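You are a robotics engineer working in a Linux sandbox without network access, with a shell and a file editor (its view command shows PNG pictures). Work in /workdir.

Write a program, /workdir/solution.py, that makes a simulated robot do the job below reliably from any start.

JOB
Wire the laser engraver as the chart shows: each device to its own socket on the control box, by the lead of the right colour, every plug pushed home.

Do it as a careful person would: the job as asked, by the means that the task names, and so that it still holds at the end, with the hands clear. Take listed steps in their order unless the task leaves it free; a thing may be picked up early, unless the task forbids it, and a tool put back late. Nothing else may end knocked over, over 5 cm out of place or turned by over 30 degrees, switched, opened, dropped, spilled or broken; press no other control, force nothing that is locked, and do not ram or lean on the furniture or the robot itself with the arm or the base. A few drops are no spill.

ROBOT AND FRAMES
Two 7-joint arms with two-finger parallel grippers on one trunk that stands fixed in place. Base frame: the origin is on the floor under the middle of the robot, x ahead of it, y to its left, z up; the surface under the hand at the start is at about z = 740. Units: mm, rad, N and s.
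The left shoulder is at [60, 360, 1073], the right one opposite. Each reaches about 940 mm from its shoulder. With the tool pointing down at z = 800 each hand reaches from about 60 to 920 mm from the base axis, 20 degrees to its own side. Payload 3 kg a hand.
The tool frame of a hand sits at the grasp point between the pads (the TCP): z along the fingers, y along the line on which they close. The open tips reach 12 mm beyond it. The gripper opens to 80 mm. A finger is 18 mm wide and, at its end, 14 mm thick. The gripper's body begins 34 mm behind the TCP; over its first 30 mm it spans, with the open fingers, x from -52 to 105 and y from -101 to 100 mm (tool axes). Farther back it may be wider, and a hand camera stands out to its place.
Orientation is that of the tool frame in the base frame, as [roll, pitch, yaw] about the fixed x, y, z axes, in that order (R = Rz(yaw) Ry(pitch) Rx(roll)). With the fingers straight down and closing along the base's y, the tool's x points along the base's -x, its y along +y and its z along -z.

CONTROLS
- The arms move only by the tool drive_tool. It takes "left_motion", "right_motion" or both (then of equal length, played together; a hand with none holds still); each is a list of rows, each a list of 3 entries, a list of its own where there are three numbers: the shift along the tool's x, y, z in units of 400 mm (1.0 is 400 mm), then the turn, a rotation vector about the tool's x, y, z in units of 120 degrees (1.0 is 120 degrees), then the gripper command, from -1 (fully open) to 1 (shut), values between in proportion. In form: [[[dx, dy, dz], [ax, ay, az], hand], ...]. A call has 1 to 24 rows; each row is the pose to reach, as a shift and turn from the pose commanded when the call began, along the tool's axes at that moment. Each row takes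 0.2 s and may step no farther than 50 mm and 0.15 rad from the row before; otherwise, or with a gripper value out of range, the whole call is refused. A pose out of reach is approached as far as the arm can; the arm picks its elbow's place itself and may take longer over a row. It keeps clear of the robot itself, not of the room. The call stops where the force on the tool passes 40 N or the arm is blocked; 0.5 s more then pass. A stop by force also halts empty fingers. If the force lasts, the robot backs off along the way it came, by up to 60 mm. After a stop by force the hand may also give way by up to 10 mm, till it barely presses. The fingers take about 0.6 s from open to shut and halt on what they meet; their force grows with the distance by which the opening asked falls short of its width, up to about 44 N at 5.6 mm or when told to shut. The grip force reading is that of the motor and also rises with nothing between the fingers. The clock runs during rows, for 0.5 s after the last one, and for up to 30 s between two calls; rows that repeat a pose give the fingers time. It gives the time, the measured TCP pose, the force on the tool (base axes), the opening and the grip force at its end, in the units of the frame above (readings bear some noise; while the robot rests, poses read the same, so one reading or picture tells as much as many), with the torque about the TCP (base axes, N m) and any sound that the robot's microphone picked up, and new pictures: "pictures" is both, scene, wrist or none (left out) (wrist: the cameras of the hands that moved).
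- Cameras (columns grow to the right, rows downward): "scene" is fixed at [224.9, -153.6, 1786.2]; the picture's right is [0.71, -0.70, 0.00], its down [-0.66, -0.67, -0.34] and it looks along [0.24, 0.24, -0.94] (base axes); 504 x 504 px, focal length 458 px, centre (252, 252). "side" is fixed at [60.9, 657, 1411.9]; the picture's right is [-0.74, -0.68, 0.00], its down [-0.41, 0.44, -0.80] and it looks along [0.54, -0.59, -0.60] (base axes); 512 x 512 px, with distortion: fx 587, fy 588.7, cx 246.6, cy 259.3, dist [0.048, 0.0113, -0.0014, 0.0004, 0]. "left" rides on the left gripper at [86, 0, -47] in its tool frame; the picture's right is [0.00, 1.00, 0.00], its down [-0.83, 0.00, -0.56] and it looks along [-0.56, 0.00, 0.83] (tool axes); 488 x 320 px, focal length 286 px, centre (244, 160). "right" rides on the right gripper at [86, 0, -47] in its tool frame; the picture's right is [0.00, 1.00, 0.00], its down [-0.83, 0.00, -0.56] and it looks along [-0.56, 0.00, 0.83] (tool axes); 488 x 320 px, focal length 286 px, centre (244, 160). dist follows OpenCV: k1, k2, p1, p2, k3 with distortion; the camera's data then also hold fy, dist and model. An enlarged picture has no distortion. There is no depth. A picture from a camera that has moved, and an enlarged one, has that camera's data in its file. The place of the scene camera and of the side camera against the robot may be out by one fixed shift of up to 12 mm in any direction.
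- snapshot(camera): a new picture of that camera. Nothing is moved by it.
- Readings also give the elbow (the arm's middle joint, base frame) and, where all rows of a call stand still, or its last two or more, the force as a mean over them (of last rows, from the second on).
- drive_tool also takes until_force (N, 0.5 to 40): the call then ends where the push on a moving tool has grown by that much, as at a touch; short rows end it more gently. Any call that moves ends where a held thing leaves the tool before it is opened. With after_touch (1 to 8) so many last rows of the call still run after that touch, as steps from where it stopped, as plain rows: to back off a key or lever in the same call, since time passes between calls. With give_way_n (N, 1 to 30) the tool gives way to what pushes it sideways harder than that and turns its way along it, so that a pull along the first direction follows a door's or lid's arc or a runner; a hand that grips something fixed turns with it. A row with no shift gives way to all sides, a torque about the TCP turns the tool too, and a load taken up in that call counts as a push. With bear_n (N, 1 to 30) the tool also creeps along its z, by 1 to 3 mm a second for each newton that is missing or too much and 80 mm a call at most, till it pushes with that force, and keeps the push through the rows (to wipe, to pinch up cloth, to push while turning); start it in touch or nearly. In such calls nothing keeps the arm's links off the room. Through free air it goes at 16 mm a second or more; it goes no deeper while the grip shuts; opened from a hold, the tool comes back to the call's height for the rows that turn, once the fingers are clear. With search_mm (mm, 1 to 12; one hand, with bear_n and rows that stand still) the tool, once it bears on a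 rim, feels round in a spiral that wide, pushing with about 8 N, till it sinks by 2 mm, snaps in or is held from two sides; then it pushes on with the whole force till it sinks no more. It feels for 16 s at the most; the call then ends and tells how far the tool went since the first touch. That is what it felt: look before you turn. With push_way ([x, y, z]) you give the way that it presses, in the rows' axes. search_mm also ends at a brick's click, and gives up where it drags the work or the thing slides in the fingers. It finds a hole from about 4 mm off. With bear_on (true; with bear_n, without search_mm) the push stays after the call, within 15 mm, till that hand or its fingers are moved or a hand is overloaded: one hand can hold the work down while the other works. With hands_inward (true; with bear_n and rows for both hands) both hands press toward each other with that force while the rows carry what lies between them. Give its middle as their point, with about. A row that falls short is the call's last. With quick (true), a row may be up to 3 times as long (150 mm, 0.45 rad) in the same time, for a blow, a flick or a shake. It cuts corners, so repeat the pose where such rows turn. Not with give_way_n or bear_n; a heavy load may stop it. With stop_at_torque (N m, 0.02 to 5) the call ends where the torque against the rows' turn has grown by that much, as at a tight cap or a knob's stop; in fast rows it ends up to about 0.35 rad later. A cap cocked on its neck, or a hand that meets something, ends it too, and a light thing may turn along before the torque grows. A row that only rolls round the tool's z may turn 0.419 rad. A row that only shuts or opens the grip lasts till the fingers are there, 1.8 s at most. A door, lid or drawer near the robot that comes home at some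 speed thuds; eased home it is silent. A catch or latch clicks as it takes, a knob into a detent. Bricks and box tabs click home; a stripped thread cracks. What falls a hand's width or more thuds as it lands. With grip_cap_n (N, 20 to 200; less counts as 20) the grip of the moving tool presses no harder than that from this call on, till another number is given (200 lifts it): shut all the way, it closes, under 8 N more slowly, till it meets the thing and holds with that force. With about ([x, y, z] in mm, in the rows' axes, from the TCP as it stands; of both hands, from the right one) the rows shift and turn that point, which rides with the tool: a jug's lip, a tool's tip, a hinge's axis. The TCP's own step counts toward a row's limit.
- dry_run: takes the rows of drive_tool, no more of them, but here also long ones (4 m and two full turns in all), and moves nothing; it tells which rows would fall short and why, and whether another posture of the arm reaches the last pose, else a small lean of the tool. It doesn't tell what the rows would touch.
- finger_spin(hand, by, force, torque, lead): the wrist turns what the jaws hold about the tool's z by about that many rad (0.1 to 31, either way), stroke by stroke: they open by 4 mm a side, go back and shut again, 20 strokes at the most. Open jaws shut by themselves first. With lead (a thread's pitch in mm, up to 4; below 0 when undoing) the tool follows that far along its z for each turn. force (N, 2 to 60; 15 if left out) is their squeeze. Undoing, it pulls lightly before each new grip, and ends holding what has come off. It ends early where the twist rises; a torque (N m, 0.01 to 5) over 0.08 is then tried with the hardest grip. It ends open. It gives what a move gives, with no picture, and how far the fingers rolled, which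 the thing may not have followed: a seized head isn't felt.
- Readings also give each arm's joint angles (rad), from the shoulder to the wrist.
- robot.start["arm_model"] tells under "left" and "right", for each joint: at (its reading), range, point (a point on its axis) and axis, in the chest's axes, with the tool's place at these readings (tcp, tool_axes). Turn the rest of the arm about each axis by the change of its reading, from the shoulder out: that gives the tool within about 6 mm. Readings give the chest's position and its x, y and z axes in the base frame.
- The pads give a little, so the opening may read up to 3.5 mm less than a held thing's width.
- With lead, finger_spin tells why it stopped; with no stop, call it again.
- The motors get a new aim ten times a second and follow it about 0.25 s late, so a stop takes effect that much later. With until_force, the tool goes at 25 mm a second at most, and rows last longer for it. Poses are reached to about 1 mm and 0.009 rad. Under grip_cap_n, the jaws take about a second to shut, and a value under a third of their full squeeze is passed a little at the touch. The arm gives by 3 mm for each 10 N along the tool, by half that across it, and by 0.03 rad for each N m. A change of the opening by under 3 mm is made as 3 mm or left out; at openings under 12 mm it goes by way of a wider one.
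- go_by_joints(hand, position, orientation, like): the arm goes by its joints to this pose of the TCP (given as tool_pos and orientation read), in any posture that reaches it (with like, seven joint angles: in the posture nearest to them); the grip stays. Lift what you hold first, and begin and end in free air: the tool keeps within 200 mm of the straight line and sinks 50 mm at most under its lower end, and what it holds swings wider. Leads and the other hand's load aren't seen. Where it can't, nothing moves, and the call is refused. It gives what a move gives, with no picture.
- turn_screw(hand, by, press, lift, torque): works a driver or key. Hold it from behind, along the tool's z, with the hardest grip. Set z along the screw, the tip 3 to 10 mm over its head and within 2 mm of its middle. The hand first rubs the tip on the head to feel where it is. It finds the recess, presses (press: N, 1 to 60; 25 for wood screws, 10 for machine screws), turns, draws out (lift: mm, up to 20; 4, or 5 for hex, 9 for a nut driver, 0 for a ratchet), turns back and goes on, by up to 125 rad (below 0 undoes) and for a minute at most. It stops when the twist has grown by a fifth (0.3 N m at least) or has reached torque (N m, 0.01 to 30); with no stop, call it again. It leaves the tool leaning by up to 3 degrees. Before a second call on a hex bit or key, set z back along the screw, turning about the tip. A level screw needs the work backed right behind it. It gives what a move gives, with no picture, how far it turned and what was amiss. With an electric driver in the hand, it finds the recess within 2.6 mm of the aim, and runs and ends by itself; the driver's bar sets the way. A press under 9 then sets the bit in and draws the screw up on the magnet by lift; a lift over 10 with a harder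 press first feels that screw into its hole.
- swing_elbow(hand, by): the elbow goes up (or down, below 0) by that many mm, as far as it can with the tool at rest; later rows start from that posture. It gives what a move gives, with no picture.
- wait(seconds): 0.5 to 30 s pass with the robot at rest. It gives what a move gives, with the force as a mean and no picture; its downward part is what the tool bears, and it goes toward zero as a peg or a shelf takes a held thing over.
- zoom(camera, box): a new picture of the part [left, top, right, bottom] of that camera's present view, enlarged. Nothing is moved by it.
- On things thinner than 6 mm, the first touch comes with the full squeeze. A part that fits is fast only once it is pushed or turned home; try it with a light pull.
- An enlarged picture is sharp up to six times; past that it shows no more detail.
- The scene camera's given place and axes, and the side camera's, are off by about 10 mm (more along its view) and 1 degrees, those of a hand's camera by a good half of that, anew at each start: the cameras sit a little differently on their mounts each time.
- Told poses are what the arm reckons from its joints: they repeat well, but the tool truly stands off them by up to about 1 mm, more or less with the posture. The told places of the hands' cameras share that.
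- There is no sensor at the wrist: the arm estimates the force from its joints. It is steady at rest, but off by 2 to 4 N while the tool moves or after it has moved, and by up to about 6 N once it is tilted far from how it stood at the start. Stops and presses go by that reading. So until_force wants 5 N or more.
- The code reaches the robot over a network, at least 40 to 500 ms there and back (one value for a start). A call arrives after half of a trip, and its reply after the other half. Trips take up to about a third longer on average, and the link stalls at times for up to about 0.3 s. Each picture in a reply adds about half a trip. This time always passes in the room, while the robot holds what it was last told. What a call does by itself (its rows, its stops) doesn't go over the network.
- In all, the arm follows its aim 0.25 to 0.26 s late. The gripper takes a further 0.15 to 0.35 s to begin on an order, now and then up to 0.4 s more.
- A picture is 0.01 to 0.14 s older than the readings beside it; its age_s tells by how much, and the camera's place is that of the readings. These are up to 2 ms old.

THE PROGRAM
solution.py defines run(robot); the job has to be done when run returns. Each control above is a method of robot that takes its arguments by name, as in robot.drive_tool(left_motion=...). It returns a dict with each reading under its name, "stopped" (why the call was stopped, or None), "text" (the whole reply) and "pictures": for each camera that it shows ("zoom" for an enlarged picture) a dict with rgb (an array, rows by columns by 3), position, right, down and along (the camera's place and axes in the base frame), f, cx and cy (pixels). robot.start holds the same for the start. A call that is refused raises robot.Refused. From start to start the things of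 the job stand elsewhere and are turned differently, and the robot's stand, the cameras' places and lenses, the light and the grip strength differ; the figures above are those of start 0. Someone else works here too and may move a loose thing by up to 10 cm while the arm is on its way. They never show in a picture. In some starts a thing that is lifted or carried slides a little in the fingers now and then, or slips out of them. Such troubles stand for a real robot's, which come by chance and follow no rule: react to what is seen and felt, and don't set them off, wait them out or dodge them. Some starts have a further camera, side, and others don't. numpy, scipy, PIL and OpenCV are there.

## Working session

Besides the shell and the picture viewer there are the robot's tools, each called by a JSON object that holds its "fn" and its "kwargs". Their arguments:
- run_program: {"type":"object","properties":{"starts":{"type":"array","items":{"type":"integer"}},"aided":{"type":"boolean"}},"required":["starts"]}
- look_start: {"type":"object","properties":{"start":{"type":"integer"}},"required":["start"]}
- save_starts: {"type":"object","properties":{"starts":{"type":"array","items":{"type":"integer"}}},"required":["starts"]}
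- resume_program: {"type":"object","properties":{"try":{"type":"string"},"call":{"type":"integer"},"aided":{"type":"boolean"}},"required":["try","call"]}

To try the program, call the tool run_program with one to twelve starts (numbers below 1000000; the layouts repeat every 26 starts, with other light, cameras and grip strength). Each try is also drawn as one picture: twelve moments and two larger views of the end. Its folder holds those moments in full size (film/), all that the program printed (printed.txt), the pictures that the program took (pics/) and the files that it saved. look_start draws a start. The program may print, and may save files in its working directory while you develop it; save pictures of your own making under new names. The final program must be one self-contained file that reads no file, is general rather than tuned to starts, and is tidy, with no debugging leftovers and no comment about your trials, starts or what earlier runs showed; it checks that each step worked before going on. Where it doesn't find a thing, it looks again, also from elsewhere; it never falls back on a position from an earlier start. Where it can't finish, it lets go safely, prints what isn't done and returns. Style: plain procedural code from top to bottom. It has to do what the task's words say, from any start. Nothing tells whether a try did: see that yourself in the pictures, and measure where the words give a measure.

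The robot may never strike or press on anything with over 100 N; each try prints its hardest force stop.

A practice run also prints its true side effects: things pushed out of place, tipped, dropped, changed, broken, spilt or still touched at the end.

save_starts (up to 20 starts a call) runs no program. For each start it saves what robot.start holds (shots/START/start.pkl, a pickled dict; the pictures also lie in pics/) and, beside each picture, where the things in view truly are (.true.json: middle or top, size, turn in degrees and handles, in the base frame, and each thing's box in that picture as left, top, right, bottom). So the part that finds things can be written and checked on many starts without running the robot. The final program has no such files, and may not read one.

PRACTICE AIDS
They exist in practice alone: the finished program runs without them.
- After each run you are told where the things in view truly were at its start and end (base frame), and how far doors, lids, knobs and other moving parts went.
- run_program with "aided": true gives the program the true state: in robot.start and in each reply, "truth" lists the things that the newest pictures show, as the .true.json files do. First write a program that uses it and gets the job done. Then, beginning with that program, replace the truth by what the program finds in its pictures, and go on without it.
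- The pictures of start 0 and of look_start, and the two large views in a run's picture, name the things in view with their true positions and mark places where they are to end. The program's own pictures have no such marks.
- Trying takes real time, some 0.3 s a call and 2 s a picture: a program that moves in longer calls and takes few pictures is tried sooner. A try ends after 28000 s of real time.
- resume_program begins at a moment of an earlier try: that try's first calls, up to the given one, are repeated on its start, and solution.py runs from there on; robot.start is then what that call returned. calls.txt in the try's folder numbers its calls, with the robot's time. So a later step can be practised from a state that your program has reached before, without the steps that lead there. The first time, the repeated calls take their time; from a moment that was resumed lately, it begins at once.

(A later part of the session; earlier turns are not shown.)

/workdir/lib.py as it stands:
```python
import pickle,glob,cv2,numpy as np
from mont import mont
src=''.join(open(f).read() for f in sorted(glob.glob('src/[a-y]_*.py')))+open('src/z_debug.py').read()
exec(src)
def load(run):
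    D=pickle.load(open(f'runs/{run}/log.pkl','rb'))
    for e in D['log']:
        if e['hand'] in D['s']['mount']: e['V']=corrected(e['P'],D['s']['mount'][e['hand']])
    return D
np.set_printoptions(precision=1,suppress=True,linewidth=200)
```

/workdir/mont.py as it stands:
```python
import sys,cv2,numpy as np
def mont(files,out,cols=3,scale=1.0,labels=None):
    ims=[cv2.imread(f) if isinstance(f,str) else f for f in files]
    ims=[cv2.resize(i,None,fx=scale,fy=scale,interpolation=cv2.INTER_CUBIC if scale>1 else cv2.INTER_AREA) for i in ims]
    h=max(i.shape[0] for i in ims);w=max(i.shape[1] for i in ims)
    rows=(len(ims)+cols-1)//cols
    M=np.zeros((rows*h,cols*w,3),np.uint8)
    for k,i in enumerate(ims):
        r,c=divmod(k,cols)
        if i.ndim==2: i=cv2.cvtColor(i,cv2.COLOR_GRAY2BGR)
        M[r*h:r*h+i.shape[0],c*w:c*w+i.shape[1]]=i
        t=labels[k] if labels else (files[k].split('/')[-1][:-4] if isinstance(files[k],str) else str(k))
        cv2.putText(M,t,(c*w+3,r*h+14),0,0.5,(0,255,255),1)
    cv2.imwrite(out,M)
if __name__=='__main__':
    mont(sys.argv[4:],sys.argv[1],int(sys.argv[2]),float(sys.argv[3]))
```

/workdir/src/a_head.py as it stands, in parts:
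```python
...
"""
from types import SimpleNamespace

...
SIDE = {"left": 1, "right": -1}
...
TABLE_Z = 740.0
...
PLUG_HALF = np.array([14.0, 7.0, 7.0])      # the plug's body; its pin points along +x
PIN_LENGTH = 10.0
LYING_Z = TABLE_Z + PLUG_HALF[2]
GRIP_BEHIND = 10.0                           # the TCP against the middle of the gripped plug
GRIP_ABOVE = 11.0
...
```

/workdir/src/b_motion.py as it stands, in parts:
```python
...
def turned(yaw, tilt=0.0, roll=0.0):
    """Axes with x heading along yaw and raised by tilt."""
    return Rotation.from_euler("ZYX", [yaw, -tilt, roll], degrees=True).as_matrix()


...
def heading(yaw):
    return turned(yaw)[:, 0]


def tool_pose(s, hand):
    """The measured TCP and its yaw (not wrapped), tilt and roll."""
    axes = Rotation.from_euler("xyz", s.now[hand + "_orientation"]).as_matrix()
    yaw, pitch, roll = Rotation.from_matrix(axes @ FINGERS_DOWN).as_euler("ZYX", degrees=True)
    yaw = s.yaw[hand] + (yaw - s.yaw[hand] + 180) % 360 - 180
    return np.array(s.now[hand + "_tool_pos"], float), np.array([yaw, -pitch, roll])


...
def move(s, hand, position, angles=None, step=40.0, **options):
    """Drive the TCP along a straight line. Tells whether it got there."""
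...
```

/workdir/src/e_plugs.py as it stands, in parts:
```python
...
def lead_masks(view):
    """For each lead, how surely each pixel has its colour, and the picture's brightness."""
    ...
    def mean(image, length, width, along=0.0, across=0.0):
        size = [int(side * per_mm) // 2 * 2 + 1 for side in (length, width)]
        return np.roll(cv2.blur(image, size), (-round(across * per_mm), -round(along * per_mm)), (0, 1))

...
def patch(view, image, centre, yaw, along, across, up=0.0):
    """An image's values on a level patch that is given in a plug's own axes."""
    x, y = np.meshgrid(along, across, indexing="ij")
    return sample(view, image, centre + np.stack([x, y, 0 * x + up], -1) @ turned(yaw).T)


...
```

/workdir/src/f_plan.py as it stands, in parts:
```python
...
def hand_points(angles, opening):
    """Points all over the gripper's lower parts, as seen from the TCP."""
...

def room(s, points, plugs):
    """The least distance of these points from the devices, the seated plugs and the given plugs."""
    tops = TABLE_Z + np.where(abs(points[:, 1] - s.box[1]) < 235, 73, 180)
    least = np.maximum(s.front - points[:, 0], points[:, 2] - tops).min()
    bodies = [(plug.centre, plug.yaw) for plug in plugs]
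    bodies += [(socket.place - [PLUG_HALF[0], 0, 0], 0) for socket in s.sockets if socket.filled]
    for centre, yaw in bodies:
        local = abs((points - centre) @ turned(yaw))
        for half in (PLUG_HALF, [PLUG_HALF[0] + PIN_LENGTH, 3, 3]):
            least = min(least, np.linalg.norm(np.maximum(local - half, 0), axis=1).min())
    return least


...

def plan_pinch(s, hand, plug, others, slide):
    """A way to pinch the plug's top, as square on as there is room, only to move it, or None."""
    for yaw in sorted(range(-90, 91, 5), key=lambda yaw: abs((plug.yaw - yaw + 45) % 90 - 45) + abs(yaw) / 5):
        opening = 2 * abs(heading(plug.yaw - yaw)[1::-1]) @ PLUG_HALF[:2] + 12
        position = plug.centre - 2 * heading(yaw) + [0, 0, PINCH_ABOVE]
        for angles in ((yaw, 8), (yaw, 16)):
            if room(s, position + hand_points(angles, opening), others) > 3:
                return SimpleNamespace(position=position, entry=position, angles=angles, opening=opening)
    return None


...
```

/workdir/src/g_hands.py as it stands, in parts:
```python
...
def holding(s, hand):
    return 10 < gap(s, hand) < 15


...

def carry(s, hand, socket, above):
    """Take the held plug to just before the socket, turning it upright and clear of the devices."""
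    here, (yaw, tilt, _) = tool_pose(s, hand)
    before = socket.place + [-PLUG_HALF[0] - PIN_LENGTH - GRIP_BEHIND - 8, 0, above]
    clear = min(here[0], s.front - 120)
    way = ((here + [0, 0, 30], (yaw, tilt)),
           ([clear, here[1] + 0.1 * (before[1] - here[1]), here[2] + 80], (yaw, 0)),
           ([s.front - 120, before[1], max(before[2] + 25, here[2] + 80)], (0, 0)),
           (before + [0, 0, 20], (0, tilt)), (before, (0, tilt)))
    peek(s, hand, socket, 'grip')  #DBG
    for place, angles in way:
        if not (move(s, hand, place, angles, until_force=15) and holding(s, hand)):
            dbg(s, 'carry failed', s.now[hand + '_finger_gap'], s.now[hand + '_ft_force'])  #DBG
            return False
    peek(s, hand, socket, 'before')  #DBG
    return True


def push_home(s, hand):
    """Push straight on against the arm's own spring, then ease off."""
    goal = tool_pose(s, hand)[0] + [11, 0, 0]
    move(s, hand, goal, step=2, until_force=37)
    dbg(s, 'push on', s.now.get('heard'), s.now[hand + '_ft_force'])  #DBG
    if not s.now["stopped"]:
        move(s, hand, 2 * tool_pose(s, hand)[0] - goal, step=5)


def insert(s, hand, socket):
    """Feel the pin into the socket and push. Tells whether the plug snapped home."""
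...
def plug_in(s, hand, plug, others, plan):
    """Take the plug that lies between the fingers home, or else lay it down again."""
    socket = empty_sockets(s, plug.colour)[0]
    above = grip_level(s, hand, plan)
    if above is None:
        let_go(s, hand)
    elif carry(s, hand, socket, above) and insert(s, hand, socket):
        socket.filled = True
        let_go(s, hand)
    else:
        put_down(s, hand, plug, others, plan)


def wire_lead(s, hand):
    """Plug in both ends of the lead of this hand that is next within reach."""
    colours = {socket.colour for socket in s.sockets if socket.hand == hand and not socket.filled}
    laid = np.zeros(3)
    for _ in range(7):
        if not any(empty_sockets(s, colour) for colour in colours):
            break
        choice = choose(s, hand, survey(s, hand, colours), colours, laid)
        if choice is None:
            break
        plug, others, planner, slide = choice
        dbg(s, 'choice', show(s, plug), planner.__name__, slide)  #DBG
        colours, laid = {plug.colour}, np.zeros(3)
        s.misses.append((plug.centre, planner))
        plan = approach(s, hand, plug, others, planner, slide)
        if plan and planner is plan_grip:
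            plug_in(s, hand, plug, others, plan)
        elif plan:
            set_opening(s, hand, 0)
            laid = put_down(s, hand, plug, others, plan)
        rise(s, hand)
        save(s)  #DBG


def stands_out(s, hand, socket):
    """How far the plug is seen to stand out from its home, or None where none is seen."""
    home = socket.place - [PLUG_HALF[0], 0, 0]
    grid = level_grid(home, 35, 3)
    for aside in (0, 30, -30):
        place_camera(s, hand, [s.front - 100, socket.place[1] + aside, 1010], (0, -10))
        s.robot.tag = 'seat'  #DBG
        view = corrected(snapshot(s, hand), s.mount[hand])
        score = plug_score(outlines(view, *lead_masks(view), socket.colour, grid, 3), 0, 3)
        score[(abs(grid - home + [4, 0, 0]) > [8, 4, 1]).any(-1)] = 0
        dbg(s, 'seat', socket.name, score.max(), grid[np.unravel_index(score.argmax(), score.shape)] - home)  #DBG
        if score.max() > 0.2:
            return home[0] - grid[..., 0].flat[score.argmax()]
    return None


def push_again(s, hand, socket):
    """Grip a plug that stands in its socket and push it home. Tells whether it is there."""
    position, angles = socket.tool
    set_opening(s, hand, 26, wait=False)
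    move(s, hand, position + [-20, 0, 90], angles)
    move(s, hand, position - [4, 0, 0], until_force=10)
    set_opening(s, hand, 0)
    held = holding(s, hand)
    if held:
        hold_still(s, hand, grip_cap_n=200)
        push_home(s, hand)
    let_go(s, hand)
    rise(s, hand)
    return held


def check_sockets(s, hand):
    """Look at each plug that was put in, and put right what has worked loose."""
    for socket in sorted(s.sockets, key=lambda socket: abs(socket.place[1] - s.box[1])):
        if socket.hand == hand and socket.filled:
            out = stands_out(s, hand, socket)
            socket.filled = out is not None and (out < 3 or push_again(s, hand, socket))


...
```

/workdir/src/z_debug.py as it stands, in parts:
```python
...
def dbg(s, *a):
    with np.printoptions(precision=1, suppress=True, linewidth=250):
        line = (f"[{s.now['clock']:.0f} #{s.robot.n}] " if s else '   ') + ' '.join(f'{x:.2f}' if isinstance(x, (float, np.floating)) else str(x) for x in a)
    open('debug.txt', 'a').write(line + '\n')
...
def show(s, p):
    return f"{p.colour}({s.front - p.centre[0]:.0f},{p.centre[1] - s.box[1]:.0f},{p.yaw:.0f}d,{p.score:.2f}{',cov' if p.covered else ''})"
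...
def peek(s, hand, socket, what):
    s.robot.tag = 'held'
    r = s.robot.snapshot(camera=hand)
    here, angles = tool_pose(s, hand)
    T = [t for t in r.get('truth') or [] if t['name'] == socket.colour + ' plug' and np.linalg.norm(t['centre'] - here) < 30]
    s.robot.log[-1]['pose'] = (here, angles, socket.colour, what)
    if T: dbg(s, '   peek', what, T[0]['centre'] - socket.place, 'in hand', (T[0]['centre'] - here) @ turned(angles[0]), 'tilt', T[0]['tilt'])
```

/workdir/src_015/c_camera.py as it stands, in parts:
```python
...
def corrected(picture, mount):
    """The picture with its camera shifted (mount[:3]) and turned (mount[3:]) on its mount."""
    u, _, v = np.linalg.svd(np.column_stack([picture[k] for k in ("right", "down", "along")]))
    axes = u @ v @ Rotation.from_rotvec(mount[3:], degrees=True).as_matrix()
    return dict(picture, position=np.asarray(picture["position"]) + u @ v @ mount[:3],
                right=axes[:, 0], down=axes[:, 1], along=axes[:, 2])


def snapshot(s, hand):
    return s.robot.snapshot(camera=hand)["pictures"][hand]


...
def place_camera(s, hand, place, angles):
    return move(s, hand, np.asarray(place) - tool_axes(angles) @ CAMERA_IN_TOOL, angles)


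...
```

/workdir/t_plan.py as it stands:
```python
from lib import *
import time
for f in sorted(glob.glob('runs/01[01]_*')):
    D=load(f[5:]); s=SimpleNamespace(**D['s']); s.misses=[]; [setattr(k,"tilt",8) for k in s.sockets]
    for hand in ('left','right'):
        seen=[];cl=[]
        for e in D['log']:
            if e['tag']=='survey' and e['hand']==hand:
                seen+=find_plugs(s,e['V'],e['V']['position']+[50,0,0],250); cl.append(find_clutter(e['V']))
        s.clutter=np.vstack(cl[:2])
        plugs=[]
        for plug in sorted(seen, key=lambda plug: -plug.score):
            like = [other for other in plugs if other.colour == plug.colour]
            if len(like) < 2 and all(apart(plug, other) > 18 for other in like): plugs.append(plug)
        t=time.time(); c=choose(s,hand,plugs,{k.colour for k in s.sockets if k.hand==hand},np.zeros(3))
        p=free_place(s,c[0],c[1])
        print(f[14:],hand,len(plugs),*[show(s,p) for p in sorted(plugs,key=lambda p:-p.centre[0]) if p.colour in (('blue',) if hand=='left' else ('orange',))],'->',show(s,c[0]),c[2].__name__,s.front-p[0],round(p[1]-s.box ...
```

```bash
cd /workdir; cat > brief.py <<'E'
import sys,re
for run in sys.argv[1:]:
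    print('==',run); line=''
    for l in open(f'/workdir/runs/{run}/debug.txt'):
        m=re.match(r'\[(\d+) #(\d+)\] +(.*)',l)
        if not m: continue
        t,n,x=m.groups()
        x=x.replace(' on the control box','-box').replace(' on the device','-dev').replace('plan_','')
        w=x.split()
        if w[0]=='choice':
            if line: print(line)
            line=f'#{n} {w[1]} {w[2]}'+('' if w[3]=='26' else w[3])
        elif w[0]=='gripped': line+=f' g{float(w[1]):.1f}/{float(w[2]):.1f}'
        elif w[0]=='insert':
            m=re.match(r'insert (\S+) (.*?) \[(.*)\] (\S+)',x); line+=f' | {m[1]} {m[2]} d{float(m[4]):.1f}'+('' if m[2]=='snap' else ' ['+' '.join(m[3].split())+']')
        elif w[0]=='push': line+=' push:'+w[2]
        elif w[0]=='put': line+=' put['+','.join(str(int(float(v))) for v in re.search(r'\[(.*)\]',x)[1].split()[:2])+']g'+w[-1][:-1]
        elif w[0]=='MISS':
            v=re.findall(r'\[(.*?)\]',x); e=[round(float(a)) for a in v[2].split()]
            if 'stopped' in x or max(map(abs,e))>12: line+=f' {"STOP" if "stopped" in x else "MISS"}#{n}{e}'.replace(', ',',')
        elif w[0]=='peek':
            if w[1]=='before':
                e=[float(a) for a in re.findall(r'\[(.*?)\]',x)[0].split()]
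                if abs(e[1])>1.9 or abs(e[2])>1.9 or abs(e[0]+32)>4 or int(w[-1])<86: line+=f' OFF{e}t{w[-1]}'
        elif w[0]=='seat':
            e=float(re.search(r'\[(.*)\]',x)[1].split()[0])
            if float(w[2])<0.4 or e<-1.5: line+=f'\n  seat#{n} {w[1]} {w[2]} {e}'
        elif w[0]=='survey':
            if int(w[2])>4: line+=f'\n  survey#{n} {w[2]} '+' '.join(w[3:])
        elif w[0]=='hover':
            if len(w)==1: line+=' hover:none'
        elif w[0]!='mount': line+=' '+x[:40]
    print(line)
E
python3 brief.py 018_start0 018_start2 018_start3 018_start4
```

```text
== 018_start0
#60 blue(63,12,-80d,0.72) pinch put[-92,-21]g27.0
#77 blue(154,-7,-90d,0.77) pinch put[-30,-21]g27.0
#94 blue(181,-27,-90d,0.75) grip g12.9/6.5 g12.9/11.8 OFF[-26.9, 0.0, 0.2]t90 | AIR-dev snap d10.3
#122 blue(146,45,-80d,0.71) grip g12.9/11.0 | AIR-box snap d7.7
#146 orange(24,-211,60d,0.73) pinch put[-96,14]g30.0
#163 orange(124,-194,90d,0.64) grip g12.9/9.6 | Y-dev snap d6.5
  survey#200 9 orange(21,-189,-20d,0.46)
#200 orange(21,-189,-20d,0.46) pinch put[-93,-42]g12.9 STOP#207[-1,0,-18]
  survey#229 9 orange(16,-187,-10d,0.47)
#229 orange(16,-187,-10d,0.47) pinch-16
  survey#250 9 orange(17,-187,-10d,0.45)
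#250 orange(17,-187,-10d,0.45) pinch
  survey#271 9 orange(18,-187,-20d,0.46)
#271 orange(18,-187,-20d,0.46) pinch-16 put[-92,-49]g12.9 STOP#278[0,0,-17]
  survey#300 9 orange(15,-187,-10d,0.46)
#300 orange(15,-187,-10d,0.46) pinch
#308 red(191,32,-80d,0.72) grip g12.9/11.5 | POWER-box snap d7.3
#331 red(229,18,-70d,0.71) grip g12.9/10.1 | POWER-dev snap d7.7
  survey#369 9 white(209,-98,90d,0.82) white(167,-94,90d,0.79) yellow(288,-132,100d,0.70) yellow(247,-122,100d,0.64) orange(16,-187,-10d,0.42)
#369 white(167,-94,90d,0.79) grip g12.9/9.8 | LASER-box snap d5.7
#392 white(236,1,90d,0.81) grip-16 g12.9/10.8 | LASER-dev snap d7.2
#416 green(264,90,-80d,0.69) grip g12.9/10.7 | FAN-box snap d7.4
#439 green(326,31,-130d,0.67) grip g12.9/10.3 | FAN-dev None d5.9 [14.2 -2.1 2.] push:snap
#465 yellow(247,-122,100d,0.64) grip g12.9/10.8 | X-box snap d6.3
#488 yellow(292,-128,90d,0.70) grip g12.9/11.1 | X-dev snap d7.5
  seat#527 Y-dev 0.34 0.0
  seat#529 LASER-dev 0.29 -1.7
  seat#557 Y-dev 0.28 1.7
  seat#559 LASER-dev 0.24 0.0
  seat#587 Y-dev 0.30 -0.3
  seat#589 LASER-dev 0.29 -1.3
  seat#617 Y-dev 0.29 4.0
  seat#619 LASER-dev 0.13 0.3
  seat#621 LASER-dev 0.12 -1.7
  seat#623 LASER-dev 0.26 0.7
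== 018_start2
#60 blue(87,130,-120d,0.67) pinch put[-33,-35]g27.0
#77 blue(118,94,-120d,0.69) grip g13.4/10.8 | AIR-dev snap d8.0
#100 blue(67,104,-50d,0.68) pinch put[-53,-70]g13.3
#117 blue(123,38,-70d,0.69) grip g13.4/11.1 | AIR-box snap d9.7
#141 orange(37,-182,100d,0.66) pinch put[-89,-21]g27.0
#158 orange(122,-202,110d,0.65) pinch put[-25,-14]g27.0
#175 orange(144,-214,110d,0.64) grip g13.1/10.8 | Y-dev snap d7.0
#203 red(161,69,-110d,0.69) grip g13.4/10.6 | POWER-box snap d9.2
#226 red(216,-2,-90d,0.72) grip g13.4/10.6 | POWER-dev snap d9.6
#250 white(135,-14,70d,0.78) grip g13.4/10.3 | LASER-box snap d8.2
#273 white(174,6,50d,0.78) grip g13.1/11.2 | LASER-dev snap d7.2
#297 green(256,12,-120d,0.70) grip g13.3/10.7 | FAN-box snap d7.1
#320 green(293,30,-120d,0.68) grip g13.3/10.9 | FAN-dev snap d7.2
#344 yellow(185,-140,130d,0.67) grip g13.4/7.4 g13.3/12.4 | X-box snap d7.9
#372 yellow(297,-124,100d,0.69) grip g13.1/11.0 | X-dev snap d5.7
  seat#409 LASER-box 0.58 -2.3
  seat#411 Y-dev 0.35 1.0
  seat#413 LASER-dev 0.28 -2.0
  seat#441 Y-dev 0.32 1.3
  seat#443 LASER-dev 0.24 -5.0 push:None
  seat#480 Y-dev 0.39 0.3
  seat#482 LASER-dev 0.22 -1.7
  seat#508 LASER-box 0.57 -1.7
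  seat#510 Y-dev 0.35 1.0
  seat#512 LASER-dev 0.24 -2.7
== 018_start3
#62 blue(68,29,-120d,0.73) pinch put[-86,28]g27.1
#79 blue(153,57,-120d,0.73) grip g12.9/9.3 | AIR-dev snap d7.5
#102 blue(122,75,-70d,0.71) grip g12.9/10.3 | AIR-box snap d7.2
#126 orange(28,-128,110d,0.63) pinch put[-91,35]g27.1
#143 orange(118,-96,90d,0.67) pinch put[-29,7]g27.1
#158 orange(118,-97,90d,0.61) grip g12.9/9.7 | Y-dev snap d6.2
#181 orange(82,-122,60d,0.68) pinch put[-39,35]g27.1
#198 orange(116,-88,70d,0.64) grip-16 g12.9/11.1 | Y-box snap d6.1
#222 red(178,-1,-80d,0.70) grip g12.9/10.6 | POWER-box None d2.8 [15.3 -0.1 0.3] STOP#239[-7,0,0] push:snap
#246 red(219,-10,-80d,0.71) grip g12.9/10.9 | POWER-dev snap d6.0
#272 white(116,-138,90d,0.87) pinch put[-88,0]g0.0
#285 white(88,-145,80d,0.67) pinch put[-96,28]g27.1 MISS#307[-6,-21,0]
  survey#316 9 white(173,-120,90d,0.78) white(257,-585,-180d,0.48)
#316 white(173,-120,90d,0.78) grip g13.2/7.5 g12.9/11.2 OFF[-42.1, 0.0, -0.7]t90 | LASER-box snap d6.9
#344 white(157,-3,70d,0.78) grip g12.9/10.8 | LASER-dev None d2.9 [14.1 0.8 0.2] push:snap
#370 green(256,103,-110d,0.70) grip g12.9/10.8 | FAN-box snap d6.7
#393 green(329,85,-140d,0.67) grip g12.9/10.8 | FAN-dev snap d6.2
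#417 yellow(266,8,90d,0.69) grip g12.9/11.4 | X-box None d3.3 [15.1 1.2 0.9] push:snap
#442 yellow(308,9,90d,0.64) grip g12.9/10.9 | X-dev snap d6.4 MISS#476[-12,-20,5]
  seat#485 LASER-dev 0.31 -1.7
== 018_start4
#60 blue(76,9,-80d,0.73) pinch put[-92,-14]g27.1
#77 blue(164,-3,-110d,0.67) grip g13.2/9.9 | AIR-dev snap d7.7
#100 blue(118,52,-80d,0.70) grip g13.0/11.1 | AIR-box snap d7.9
#124 orange(47,-80,80d,0.67) pinch put[-86,28]g27.1
#141 orange(132,-52,80d,0.71) grip g13.2/10.2 | Y-dev None d3.7 [14.3 -0.5 1.4] push:snap
#166 orange(95,-76,50d,0.69) grip g13.0/10.6 | Y-box snap d5.9
#190 red(154,103,-70d,0.65) pinch put[33,-28]g27.1
#207 red(123,78,-80d,0.66) grip g13.0/11.3 | POWER-box snap d7.9
#230 red(229,39,-80d,0.62) pinch put[37,0]g27.1 UNTWIST True [-1.18, 0.237, 1.63, 2.492,
#248 red(199,23,-70d,0.63) grip g13.2/10.6 | POWER-dev snap d5.9
#272 white(178,-103,60d,0.74) grip g13.0/11.2 | LASER-box snap d6.1
#295 white(247,-33,100d,0.75) grip g13.0/10.9 | LASER-dev snap d6.4
#319 green(245,37,-70d,0.69) grip g13.0/10.5 | FAN-box snap d7.2
#342 green(288,-5,-120d,0.66) grip g13.0/10.5 | FAN-dev snap d7.8
#366 yellow(254,-167,70d,0.63) grip g13.0/11.2 | X-box snap d6.6
  survey#403 9 
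  seat#427 LASER-dev 0.20 -0.3
  survey#447 9 
  seat#471 LASER-dev 0.19 0.0
  seat#473 LASER-dev 0.30 -4.7 push:None
  survey#502 9 
  seat#520 LASER-box 0.51 -1.7
  seat#526 LASER-dev 0.23 -2.0
  survey#546 9 
  seat#564 LASER-box 0.52 -1.7
  seat#570 LASER-dev 0.29 -2.0
```

```bash
cd /workdir; grep -E '#(18[0-9]|19[0-9]|20[0-3])\] survey' runs/018_start2/debug.txt | cut -c1-200; cat > seq2.py <<'E'
import sys
from lib import *
ims=[];lab=[]
for a in sys.argv[1:]:
    run,ns=a.split(':'); D=load(run)
    for n in ns.split(','):
        e=min(D['log'],key=lambda e:abs(e['n']-int(n)))
        ims.append(e['P']['rgb'][...,::-1].copy()); lab.append(f"{run[4:]} {e['n']} {e['tag']}")
mont(ims[:16],'v/a.png',4 if len(ims)>6 else 3 if len(ims)>4 else 2,1.0 if len(ims)>6 else 1.3,lab)
E
python3 seq2.py 018_start0:144,161,184,202 018_start2:139,156,173,196 018_start4:366,373,381,389 018_start0:416,423,431,439
```

```text
[388 #198] survey right 2 orange(18,-181,-20d,0.63)
[400 #203] survey left 2 green(256,12,-120d,0.70) green(293,32,-120d,0.70) red(199,88,-120d,0.69) red(161,69,-110d,0.69)
```

View /workdir/v/a.png

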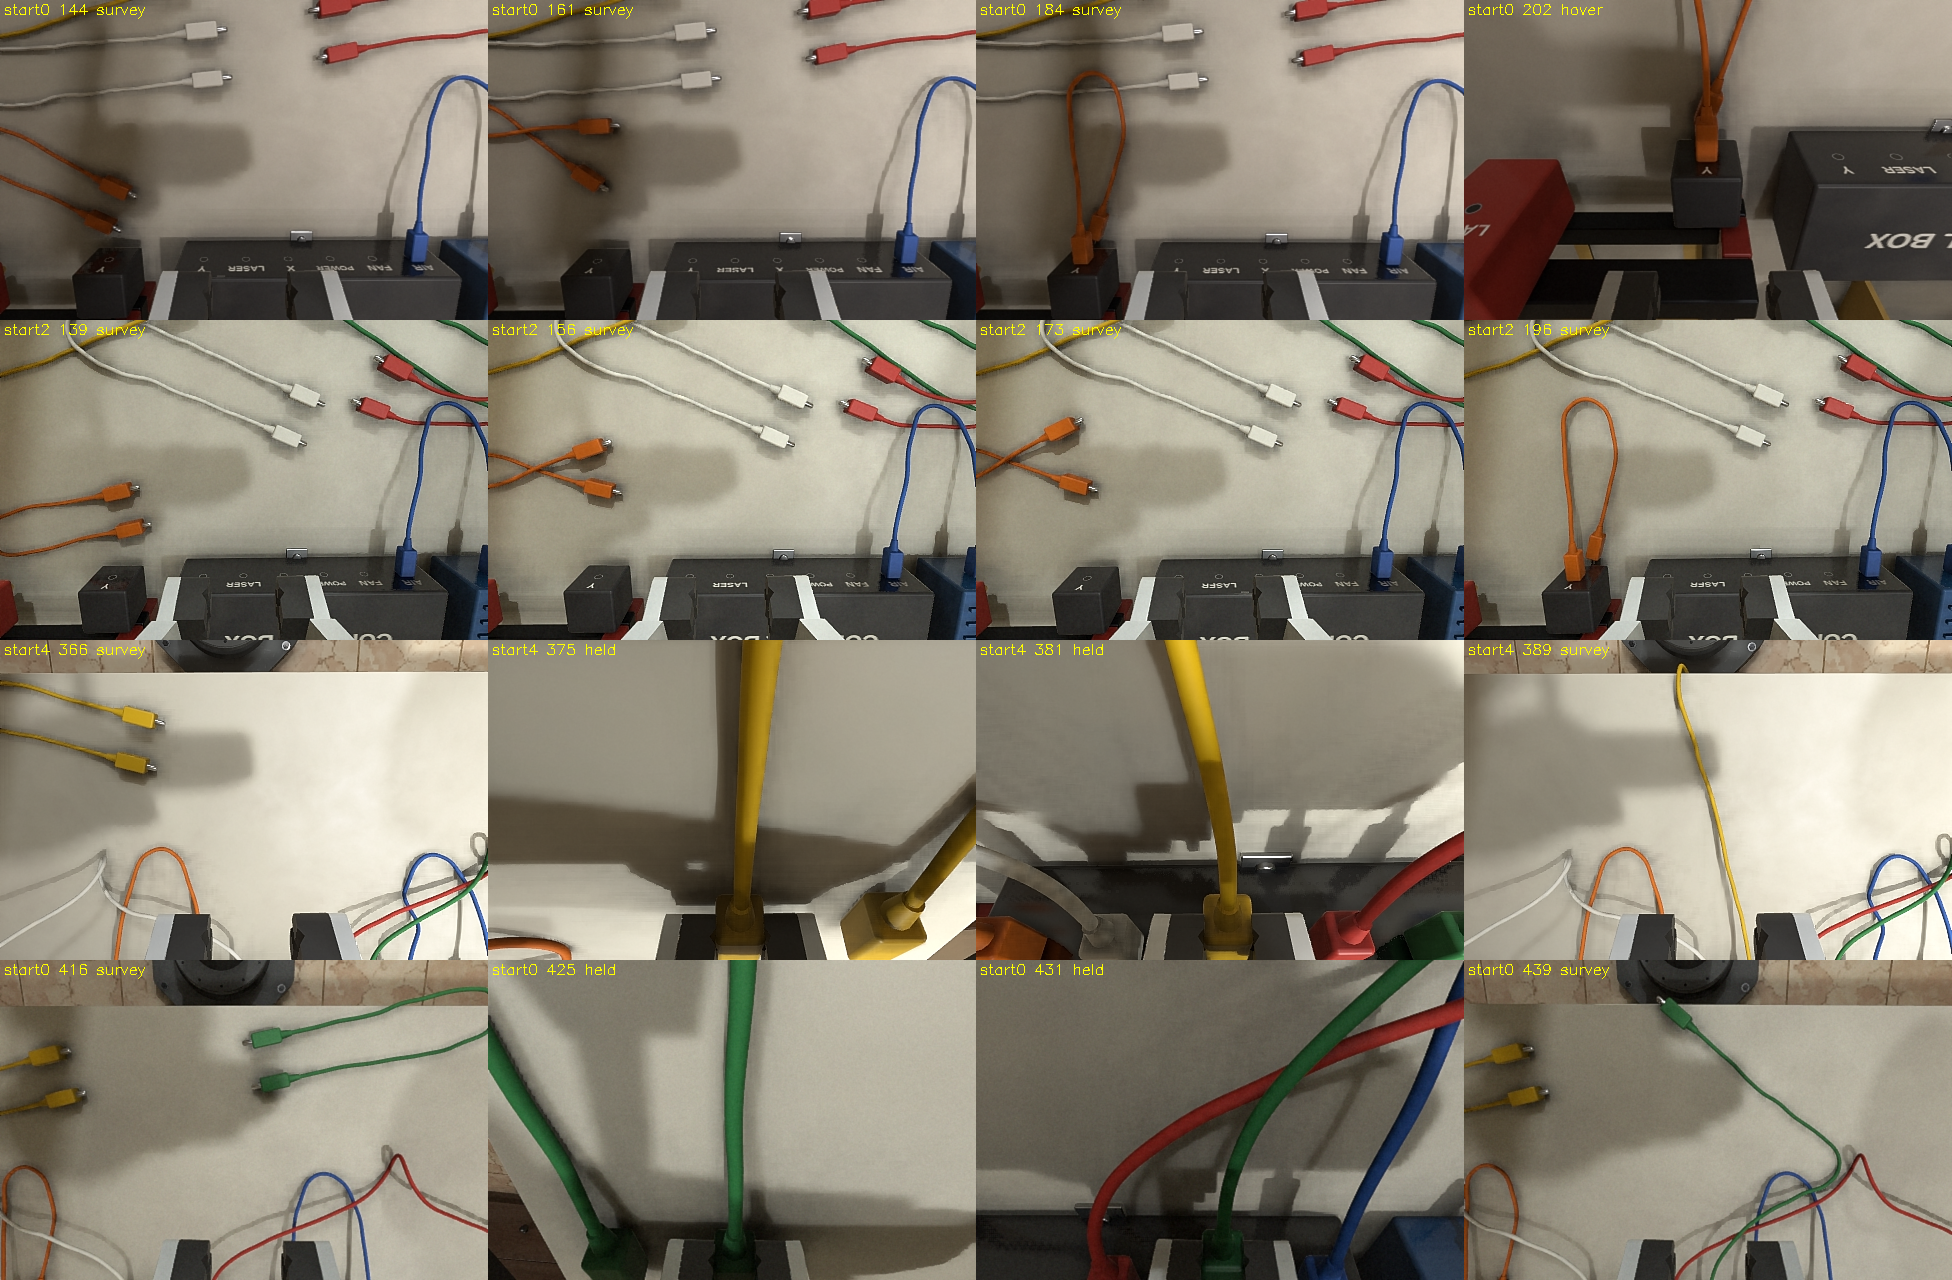

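```bash
cd /workdir; cat > t_seat.py <<'E'
import sys
from lib import *
for run in sys.argv[1:]:
    D=load(run); s=SimpleNamespace(**D['s']); done=set()
    for e in D['log']:
        if e['tag']=='seat':
            V=e['V']; k=min(s.sockets,key=lambda k:abs(k.place[1]-V['position'][1]))
            if k.name in done: continue
            done.add(k.name)
            masks,brightness=lead_masks(V)
            image=brightness*2 if k.colour=='white' else masks[k.colour]
            out=np.arange(0,44)
            top=patch(V,image,k.place,180,out,np.array([-11,-4,0,4,11]),PLUG_HALF[2])
            c=top[:,1:4].min(1)-top[:,[0,4]].mean(1)
            if k.colour in('white','blue','orange') or (c>0.3).sum()<24: print(run[4:],k.name[:12].ljust(12),''.join('#' if x>0.3 else '+' if x>0.15 else '.' for x in c))
E
python3 t_seat.py 018_start0 018_start2 018_start3 018_start4 015_start2 015_start3
```

```text
start0 AIR on the c ##################################..........
start0 AIR on the d .................+###############+..........
start0 LASER on the ##############################++............
start0 Y on the dev .###############################............
start0 LASER on the .########################+####+.............
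start2 AIR on the c #################################+..........
start2 AIR on the d .....++++++++++###################..........
start2 LASER on the ..##############################+...........
start2 Y on the dev ###################################.........
start2 LASER on the .############################+++............
start3 AIR on the c #################################...........
start3 AIR on the d ################################............
start3 LASER on the #############################+..............
start3 Y on the con ###############################+............
start3 Y on the dev ################################............
start3 LASER on the .############################+..............
start4 AIR on the c #################################...........
start4 AIR on the d #################################...........
start4 LASER on the .#############################+.............
start4 Y on the con ################################............
start4 Y on the dev #################################...........
start4 LASER on the .#######################+++#+...............
start2 POWER on the ............................................
start2 AIR on the c ################################+...........
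start2 AIR on the d #################################+..........
start2 POWER on the ............................................
start2 Y on the dev #################################+..........
start2 LASER on the .+###############################...........
start3 AIR on the c ###############+.....+##########+...........
start3 AIR on the d ################################+...........
start3 LASER on the ############################+...............
start3 Y on the con ################################............
start3 Y on the dev #################################...........
start3 LASER on the ..#############################++...........
```

```bash
cd /workdir; grep -E '#(77)\] survey' runs/018_start0/debug.txt; grep -E '#(158)\] survey' runs/018_start2/debug.txt;  grep -E '#(143|158|272|285)\] survey' runs/018_start3/debug.txt; grep -E '#(190|230)\] survey' runs/018_start4/debug.txt; python3 seq2.py 018_start0:75,92 018_start3:141,156,270,274,283,287 018_start4:188,192,228,232
```

```text
[114 #77] survey left 2 blue(154,-7,-90d,0.77) blue(109,6,-50d,0.68)
[305 #158] survey right 2 orange(82,-196,80d,0.66) orange(122,-202,110d,0.65)
[253 #143] survey right 2 orange(79,-104,70d,0.70) orange(118,-96,90d,0.67)
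[280 #158] survey right 2 orange(77,-104,70d,0.70) orange(118,-97,90d,0.61)
[545 #272] survey right 3 white(116,-138,90d,0.87) yellow(308,9,90d,0.67) yellow(265,9,90d,0.66) white(151,-143,70d,0.54)
[569 #285] survey right 2 white(149,-154,90d,0.77) white(88,-145,80d,0.67)
[395 #190] survey left 2 green(285,24,-70d,0.73) green(245,38,-70d,0.70) red(193,101,-90d,0.70) red(154,103,-70d,0.65)
[480 #230] survey left 2 red(229,39,-80d,0.62)
```

View /workdir/v/a.png

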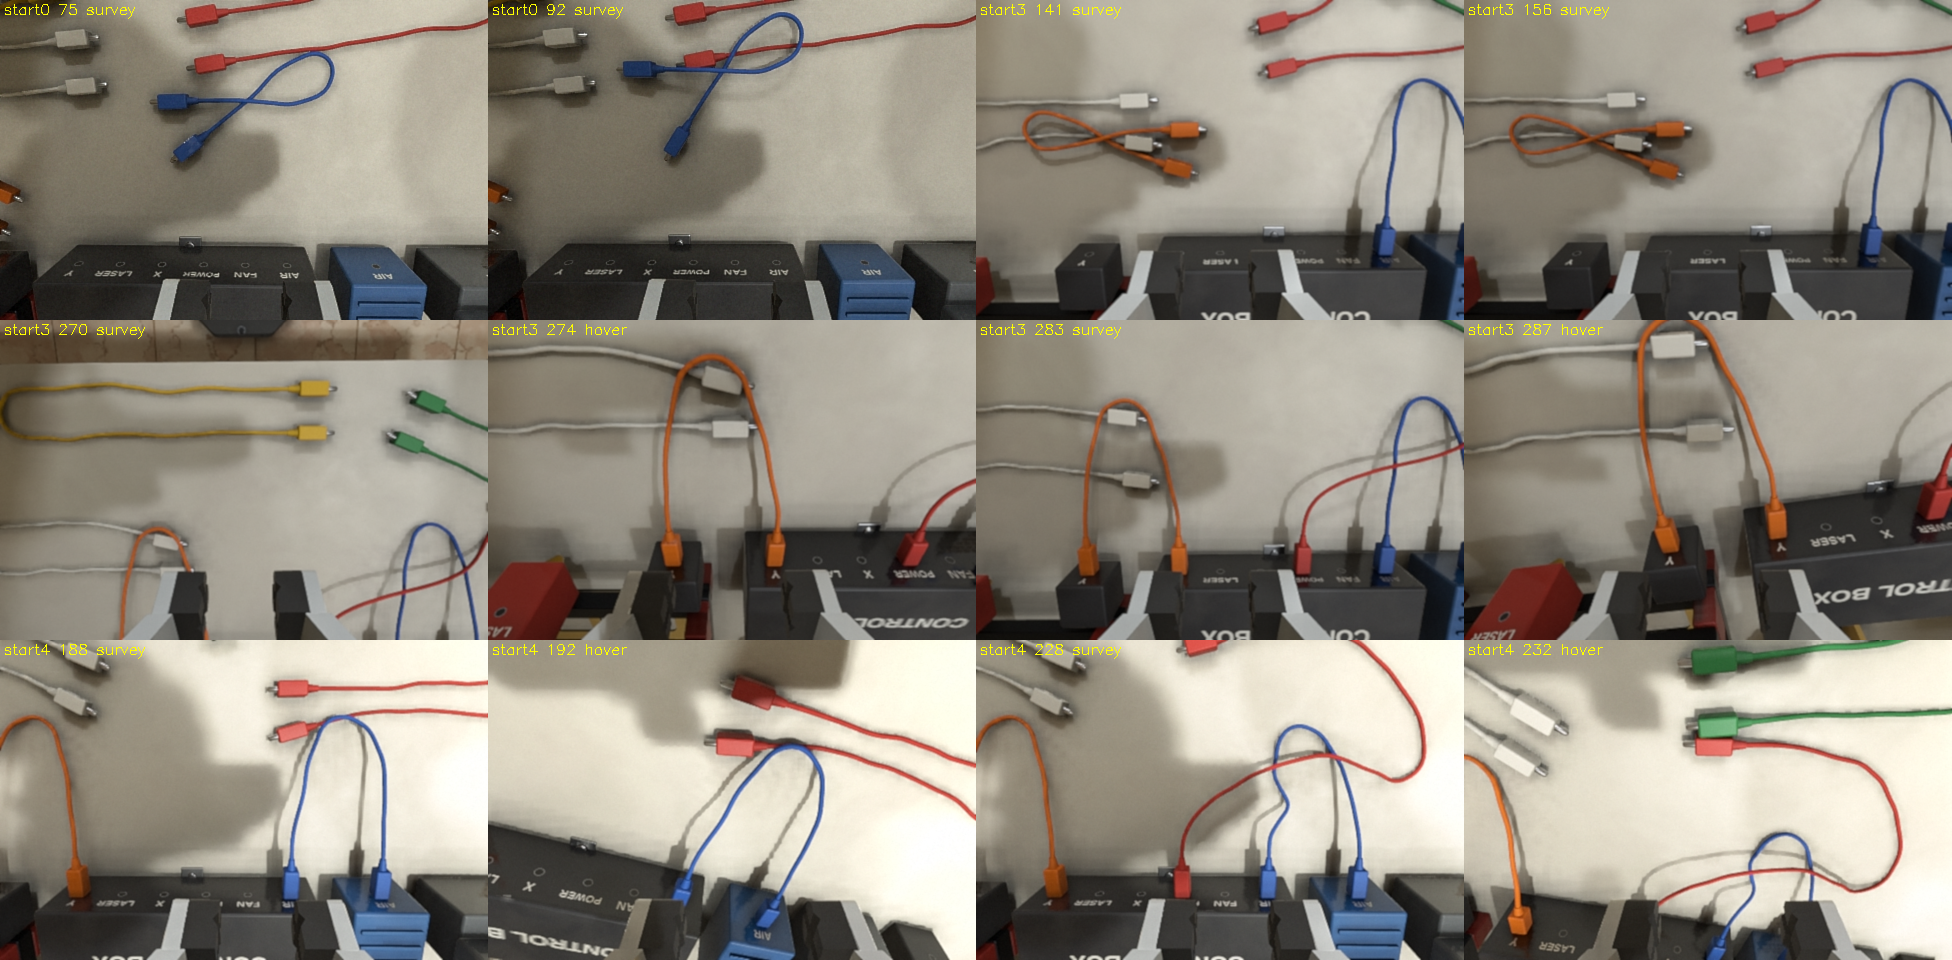

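```bash
cd /workdir; python3 - <<'E'
def sub(f,a,b,count=1):
    t=open(f).read(); assert a in t,(f,a); open(f,'w').write(t.replace(a,b,count))
def between(f,a,b,new):
    t=open(f).read(); i=t.index(a); j=t.index(b,i); open(f,'w').write(t[:i]+new+t[j:])
sub('src/a_head.py','LYING_Z =','CORD_SLACK = 200.0                           # a lead\'s length beyond the span of its sockets\nLYING_Z =')
between('src/f_plan.py','def room','def plan_pinch','''def has_room(s, points, plugs):
    """Whether these points are clear of the devices, the seated plugs and the given loose plugs."""
    tops = TABLE_Z + np.where(abs(points[:, 1] - s.box[1]) < 235, 73, 180)
    if np.maximum(s.front - points[:, 0], points[:, 2] - tops).min() < 3:
        return False
    bodies = [(plug.centre, plug.yaw, 0.5) for plug in plugs]
    bodies += [(socket.place - [PLUG_HALF[0], 0, 0], 0, 3) for socket in s.sockets if socket.filled]
    for centre, yaw, margin in bodies:
        local = abs((points - centre) @ turned(yaw))
        for half in (PLUG_HALF, [PLUG_HALF[0] + PIN_LENGTH, 3, 3]):
            if np.linalg.norm(np.maximum(local - half, 0), axis=1).min() < margin:
                return False
    return True


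def empty_sockets(s, colour):
    return [socket for socket in s.sockets if socket.colour == colour and not socket.filled]


def plan_route(s, plug):
    """The socket for this plug, and the manner of carrying it there.

    A lead lies doubled, and its stiff cord pushes the other plug along where the bend is moved.
    So the first plug takes the socket that leaves the bend where it is; a short lead has no such socket.
    """
    sockets = empty_sockets(s, plug.colour)
    if len(sockets) == 1:
        return sockets[0], "low"
    box, device = sockets
    strand = (np.linalg.norm(box.place - device.place) + CORD_SLACK) / 2
    if strand < 175:
        return device, "from the middle"
    bend = plug.centre - strand * heading(plug.yaw)
    shifts = [abs(np.linalg.norm(socket.place - [40, 0, 0] - bend) - strand) for socket in sockets]
    return (box, "low") if shifts[0] < shifts[1] else (device, "high")


def plan_grip(s, hand, plug, others, slide):
    """A way to take this plug from above by its sides, or None.

    The open fingers come down further ahead and slide back, combing crossing cords off the plug.
    """
    socket, manner = plan_route(s, plug)
    yaw = (plug.yaw + 70 * SIDE[hand] + 180) % 360 - 180 - 70 * SIDE[hand]
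    position = plug.centre - GRIP_BEHIND * heading(yaw) + [0, 0, GRIP_ABOVE]
    for openings, tilt in (((28, 23), socket.tilt), ((23, 20), 16)):
        for ahead, opening in product((slide, slide / 2, 0), openings):
            points = position + hand_points((yaw, tilt), opening)
            if all(has_room(s, points + part * ahead * heading(yaw), others) for part in (0, 0.5, 1)):
                return SimpleNamespace(position=position, entry=position + ahead * heading(yaw),
                                       angles=(yaw, tilt), opening=opening, socket=socket, manner=manner)
    return None


''')
sub('src/f_plan.py','if room(s, position + hand_points(angles, opening), others) > 3:','if has_room(s, position + hand_points(angles, opening), others):')
sub('src/a_head.py','from types import','from itertools import product\nfrom types import')
between('src/g_hands.py','def carry','def push_home','''def carry(s, hand, plan, above):
    """Take the held plug to just before its socket, turning it clear of the devices."""
    here, (yaw, tilt, _) = tool_pose(s, hand)
    before = plan.socket.place + [-PLUG_HALF[0] - PIN_LENGTH - GRIP_BEHIND - 8, 0, above]
    clear = s.front - 120
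    way = [(here + [0, 0, 30], (yaw, tilt))]
    if plan.manner == "high":
        level = here[2] + 110 + abs(before[1] - here[1]) / 4
        way += [([clear, here[1] + 0.2 * (before[1] - here[1]), level], (0.7 * yaw, 0)),
                ([s.front - 70, before[1], level], (0, 0))]
    else:
        start = here[1]
        if plan.manner == "from the middle":    # the other plug then stays behind, beside the socket
            start = SIDE[hand] * min(SIDE[hand] * start, SIDE[hand] * before[1] - 120)
        level = here[2] + (80 if plan.manner == "low" else 55)
        way += [([min(here[0], clear), start, level], (yaw, 0)),
                ([clear, before[1], max(before[2] + 25, level)], (0, 0))]
    way += [(before + [0, 0, 20], (0, tilt)), (before, (0, tilt))]
    peek(s, hand, plan.socket, 'grip')  #DBG
    for place, angles in way:
        if not (move(s, hand, place, angles, until_force=15) and holding(s, hand)):
            dbg(s, 'carry failed', s.now[hand + '_finger_gap'], s.now[hand + '_ft_force'])  #DBG
            return False
    peek(s, hand, plan.socket, 'before')  #DBG
    return True


''')
sub('src/g_hands.py','''    socket = empty_sockets(s, plug.colour)[0]
    above''','''    above''')
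sub('src/g_hands.py','''carry(s, hand, socket, above) and insert(s, hand, socket):
        socket.filled = True''','''carry(s, hand, plan, above) and insert(s, hand, plan.socket):
        plan.socket.filled = True''')
between('src/g_hands.py','def stands_out','def push_again','''def stands_out(s, hand, socket):
    """How far the plug's tail is seen from the socket, or None where no plug is seen."""
    for aside in (0, 30, -30):
        place_camera(s, hand, [s.front - 100, socket.place[1] + aside, 1010], (0, -10))
        s.robot.tag = 'seat'  #DBG
        view = corrected(snapshot(s, hand), s.mount[hand])
        masks, brightness = lead_masks(view)
        image = 2 * brightness if socket.colour == "white" else masks[socket.colour]
        top = patch(view, image, socket.place, 180, np.arange(44), np.array([-11, -4, 0, 4, 11]), PLUG_HALF[2])
        body = top[:, 1:4].min(1) - top[:, [0, 4]].mean(1) > 0.3
        body = np.flatnonzero(ndimage.binary_opening(body, np.ones(7)))
        dbg(s, 'seat', socket.name, len(body), body[-1:])  #DBG
        if len(body) >= 10:
            return body[-1]
    return None


''')
sub('src/g_hands.py','(out < 3 or push_again(s, hand, socket))','(out < 37 or push_again(s, hand, socket))')
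sub('src/g_hands.py',"dbg(s, 'choice', show(s, plug), planner.__name__, slide)","dbg(s, 'choice', show(s, plug), planner.__name__, slide, plan_route(s, plug)[1])")
sub('brief.py','''            e=float(re.search(r'\\[(.*)\\]',x)[1].split()[0])
            if float(w[2])<0.4 or e<-1.5: line+=f'\\n  seat#{n} {w[1]} {w[2]} {e}\'''','''            if int(w[2])<14 or int(w[3][1:-1])>35: line+=f'\\n  seat#{n} {w[1]} {w[2]} {w[3]}\'''')
sub('brief.py',"+('' if w[3]=='26' else w[3])","+('' if w[3]=='26' else w[3])+(' HIGH' if w[-1]=='high' else '')")
E
sh build.sh; python3 t_plan.py | cut -c1-150 | head -3
```

```text
865 solution.py
19 left 12 blue(92,-16,-90d,0.75) blue(134,-16,-90d,0.72) -> blue(92,-16,-90d,0.75) plan_pinch 183.0 -2 0.2
19 right 12 orange(58,-159,70d,0.69) orange(98,-146,70d,0.72) -> orange(58,-159,70d,0.69) plan_pinch 148.0 -138 0.2
0 left 10 blue(64,11,-80d,0.69) blue(105,3,-80d,0.70) -> blue(64,11,-80d,0.69) plan_pinch 155.0 -10 0.2
```

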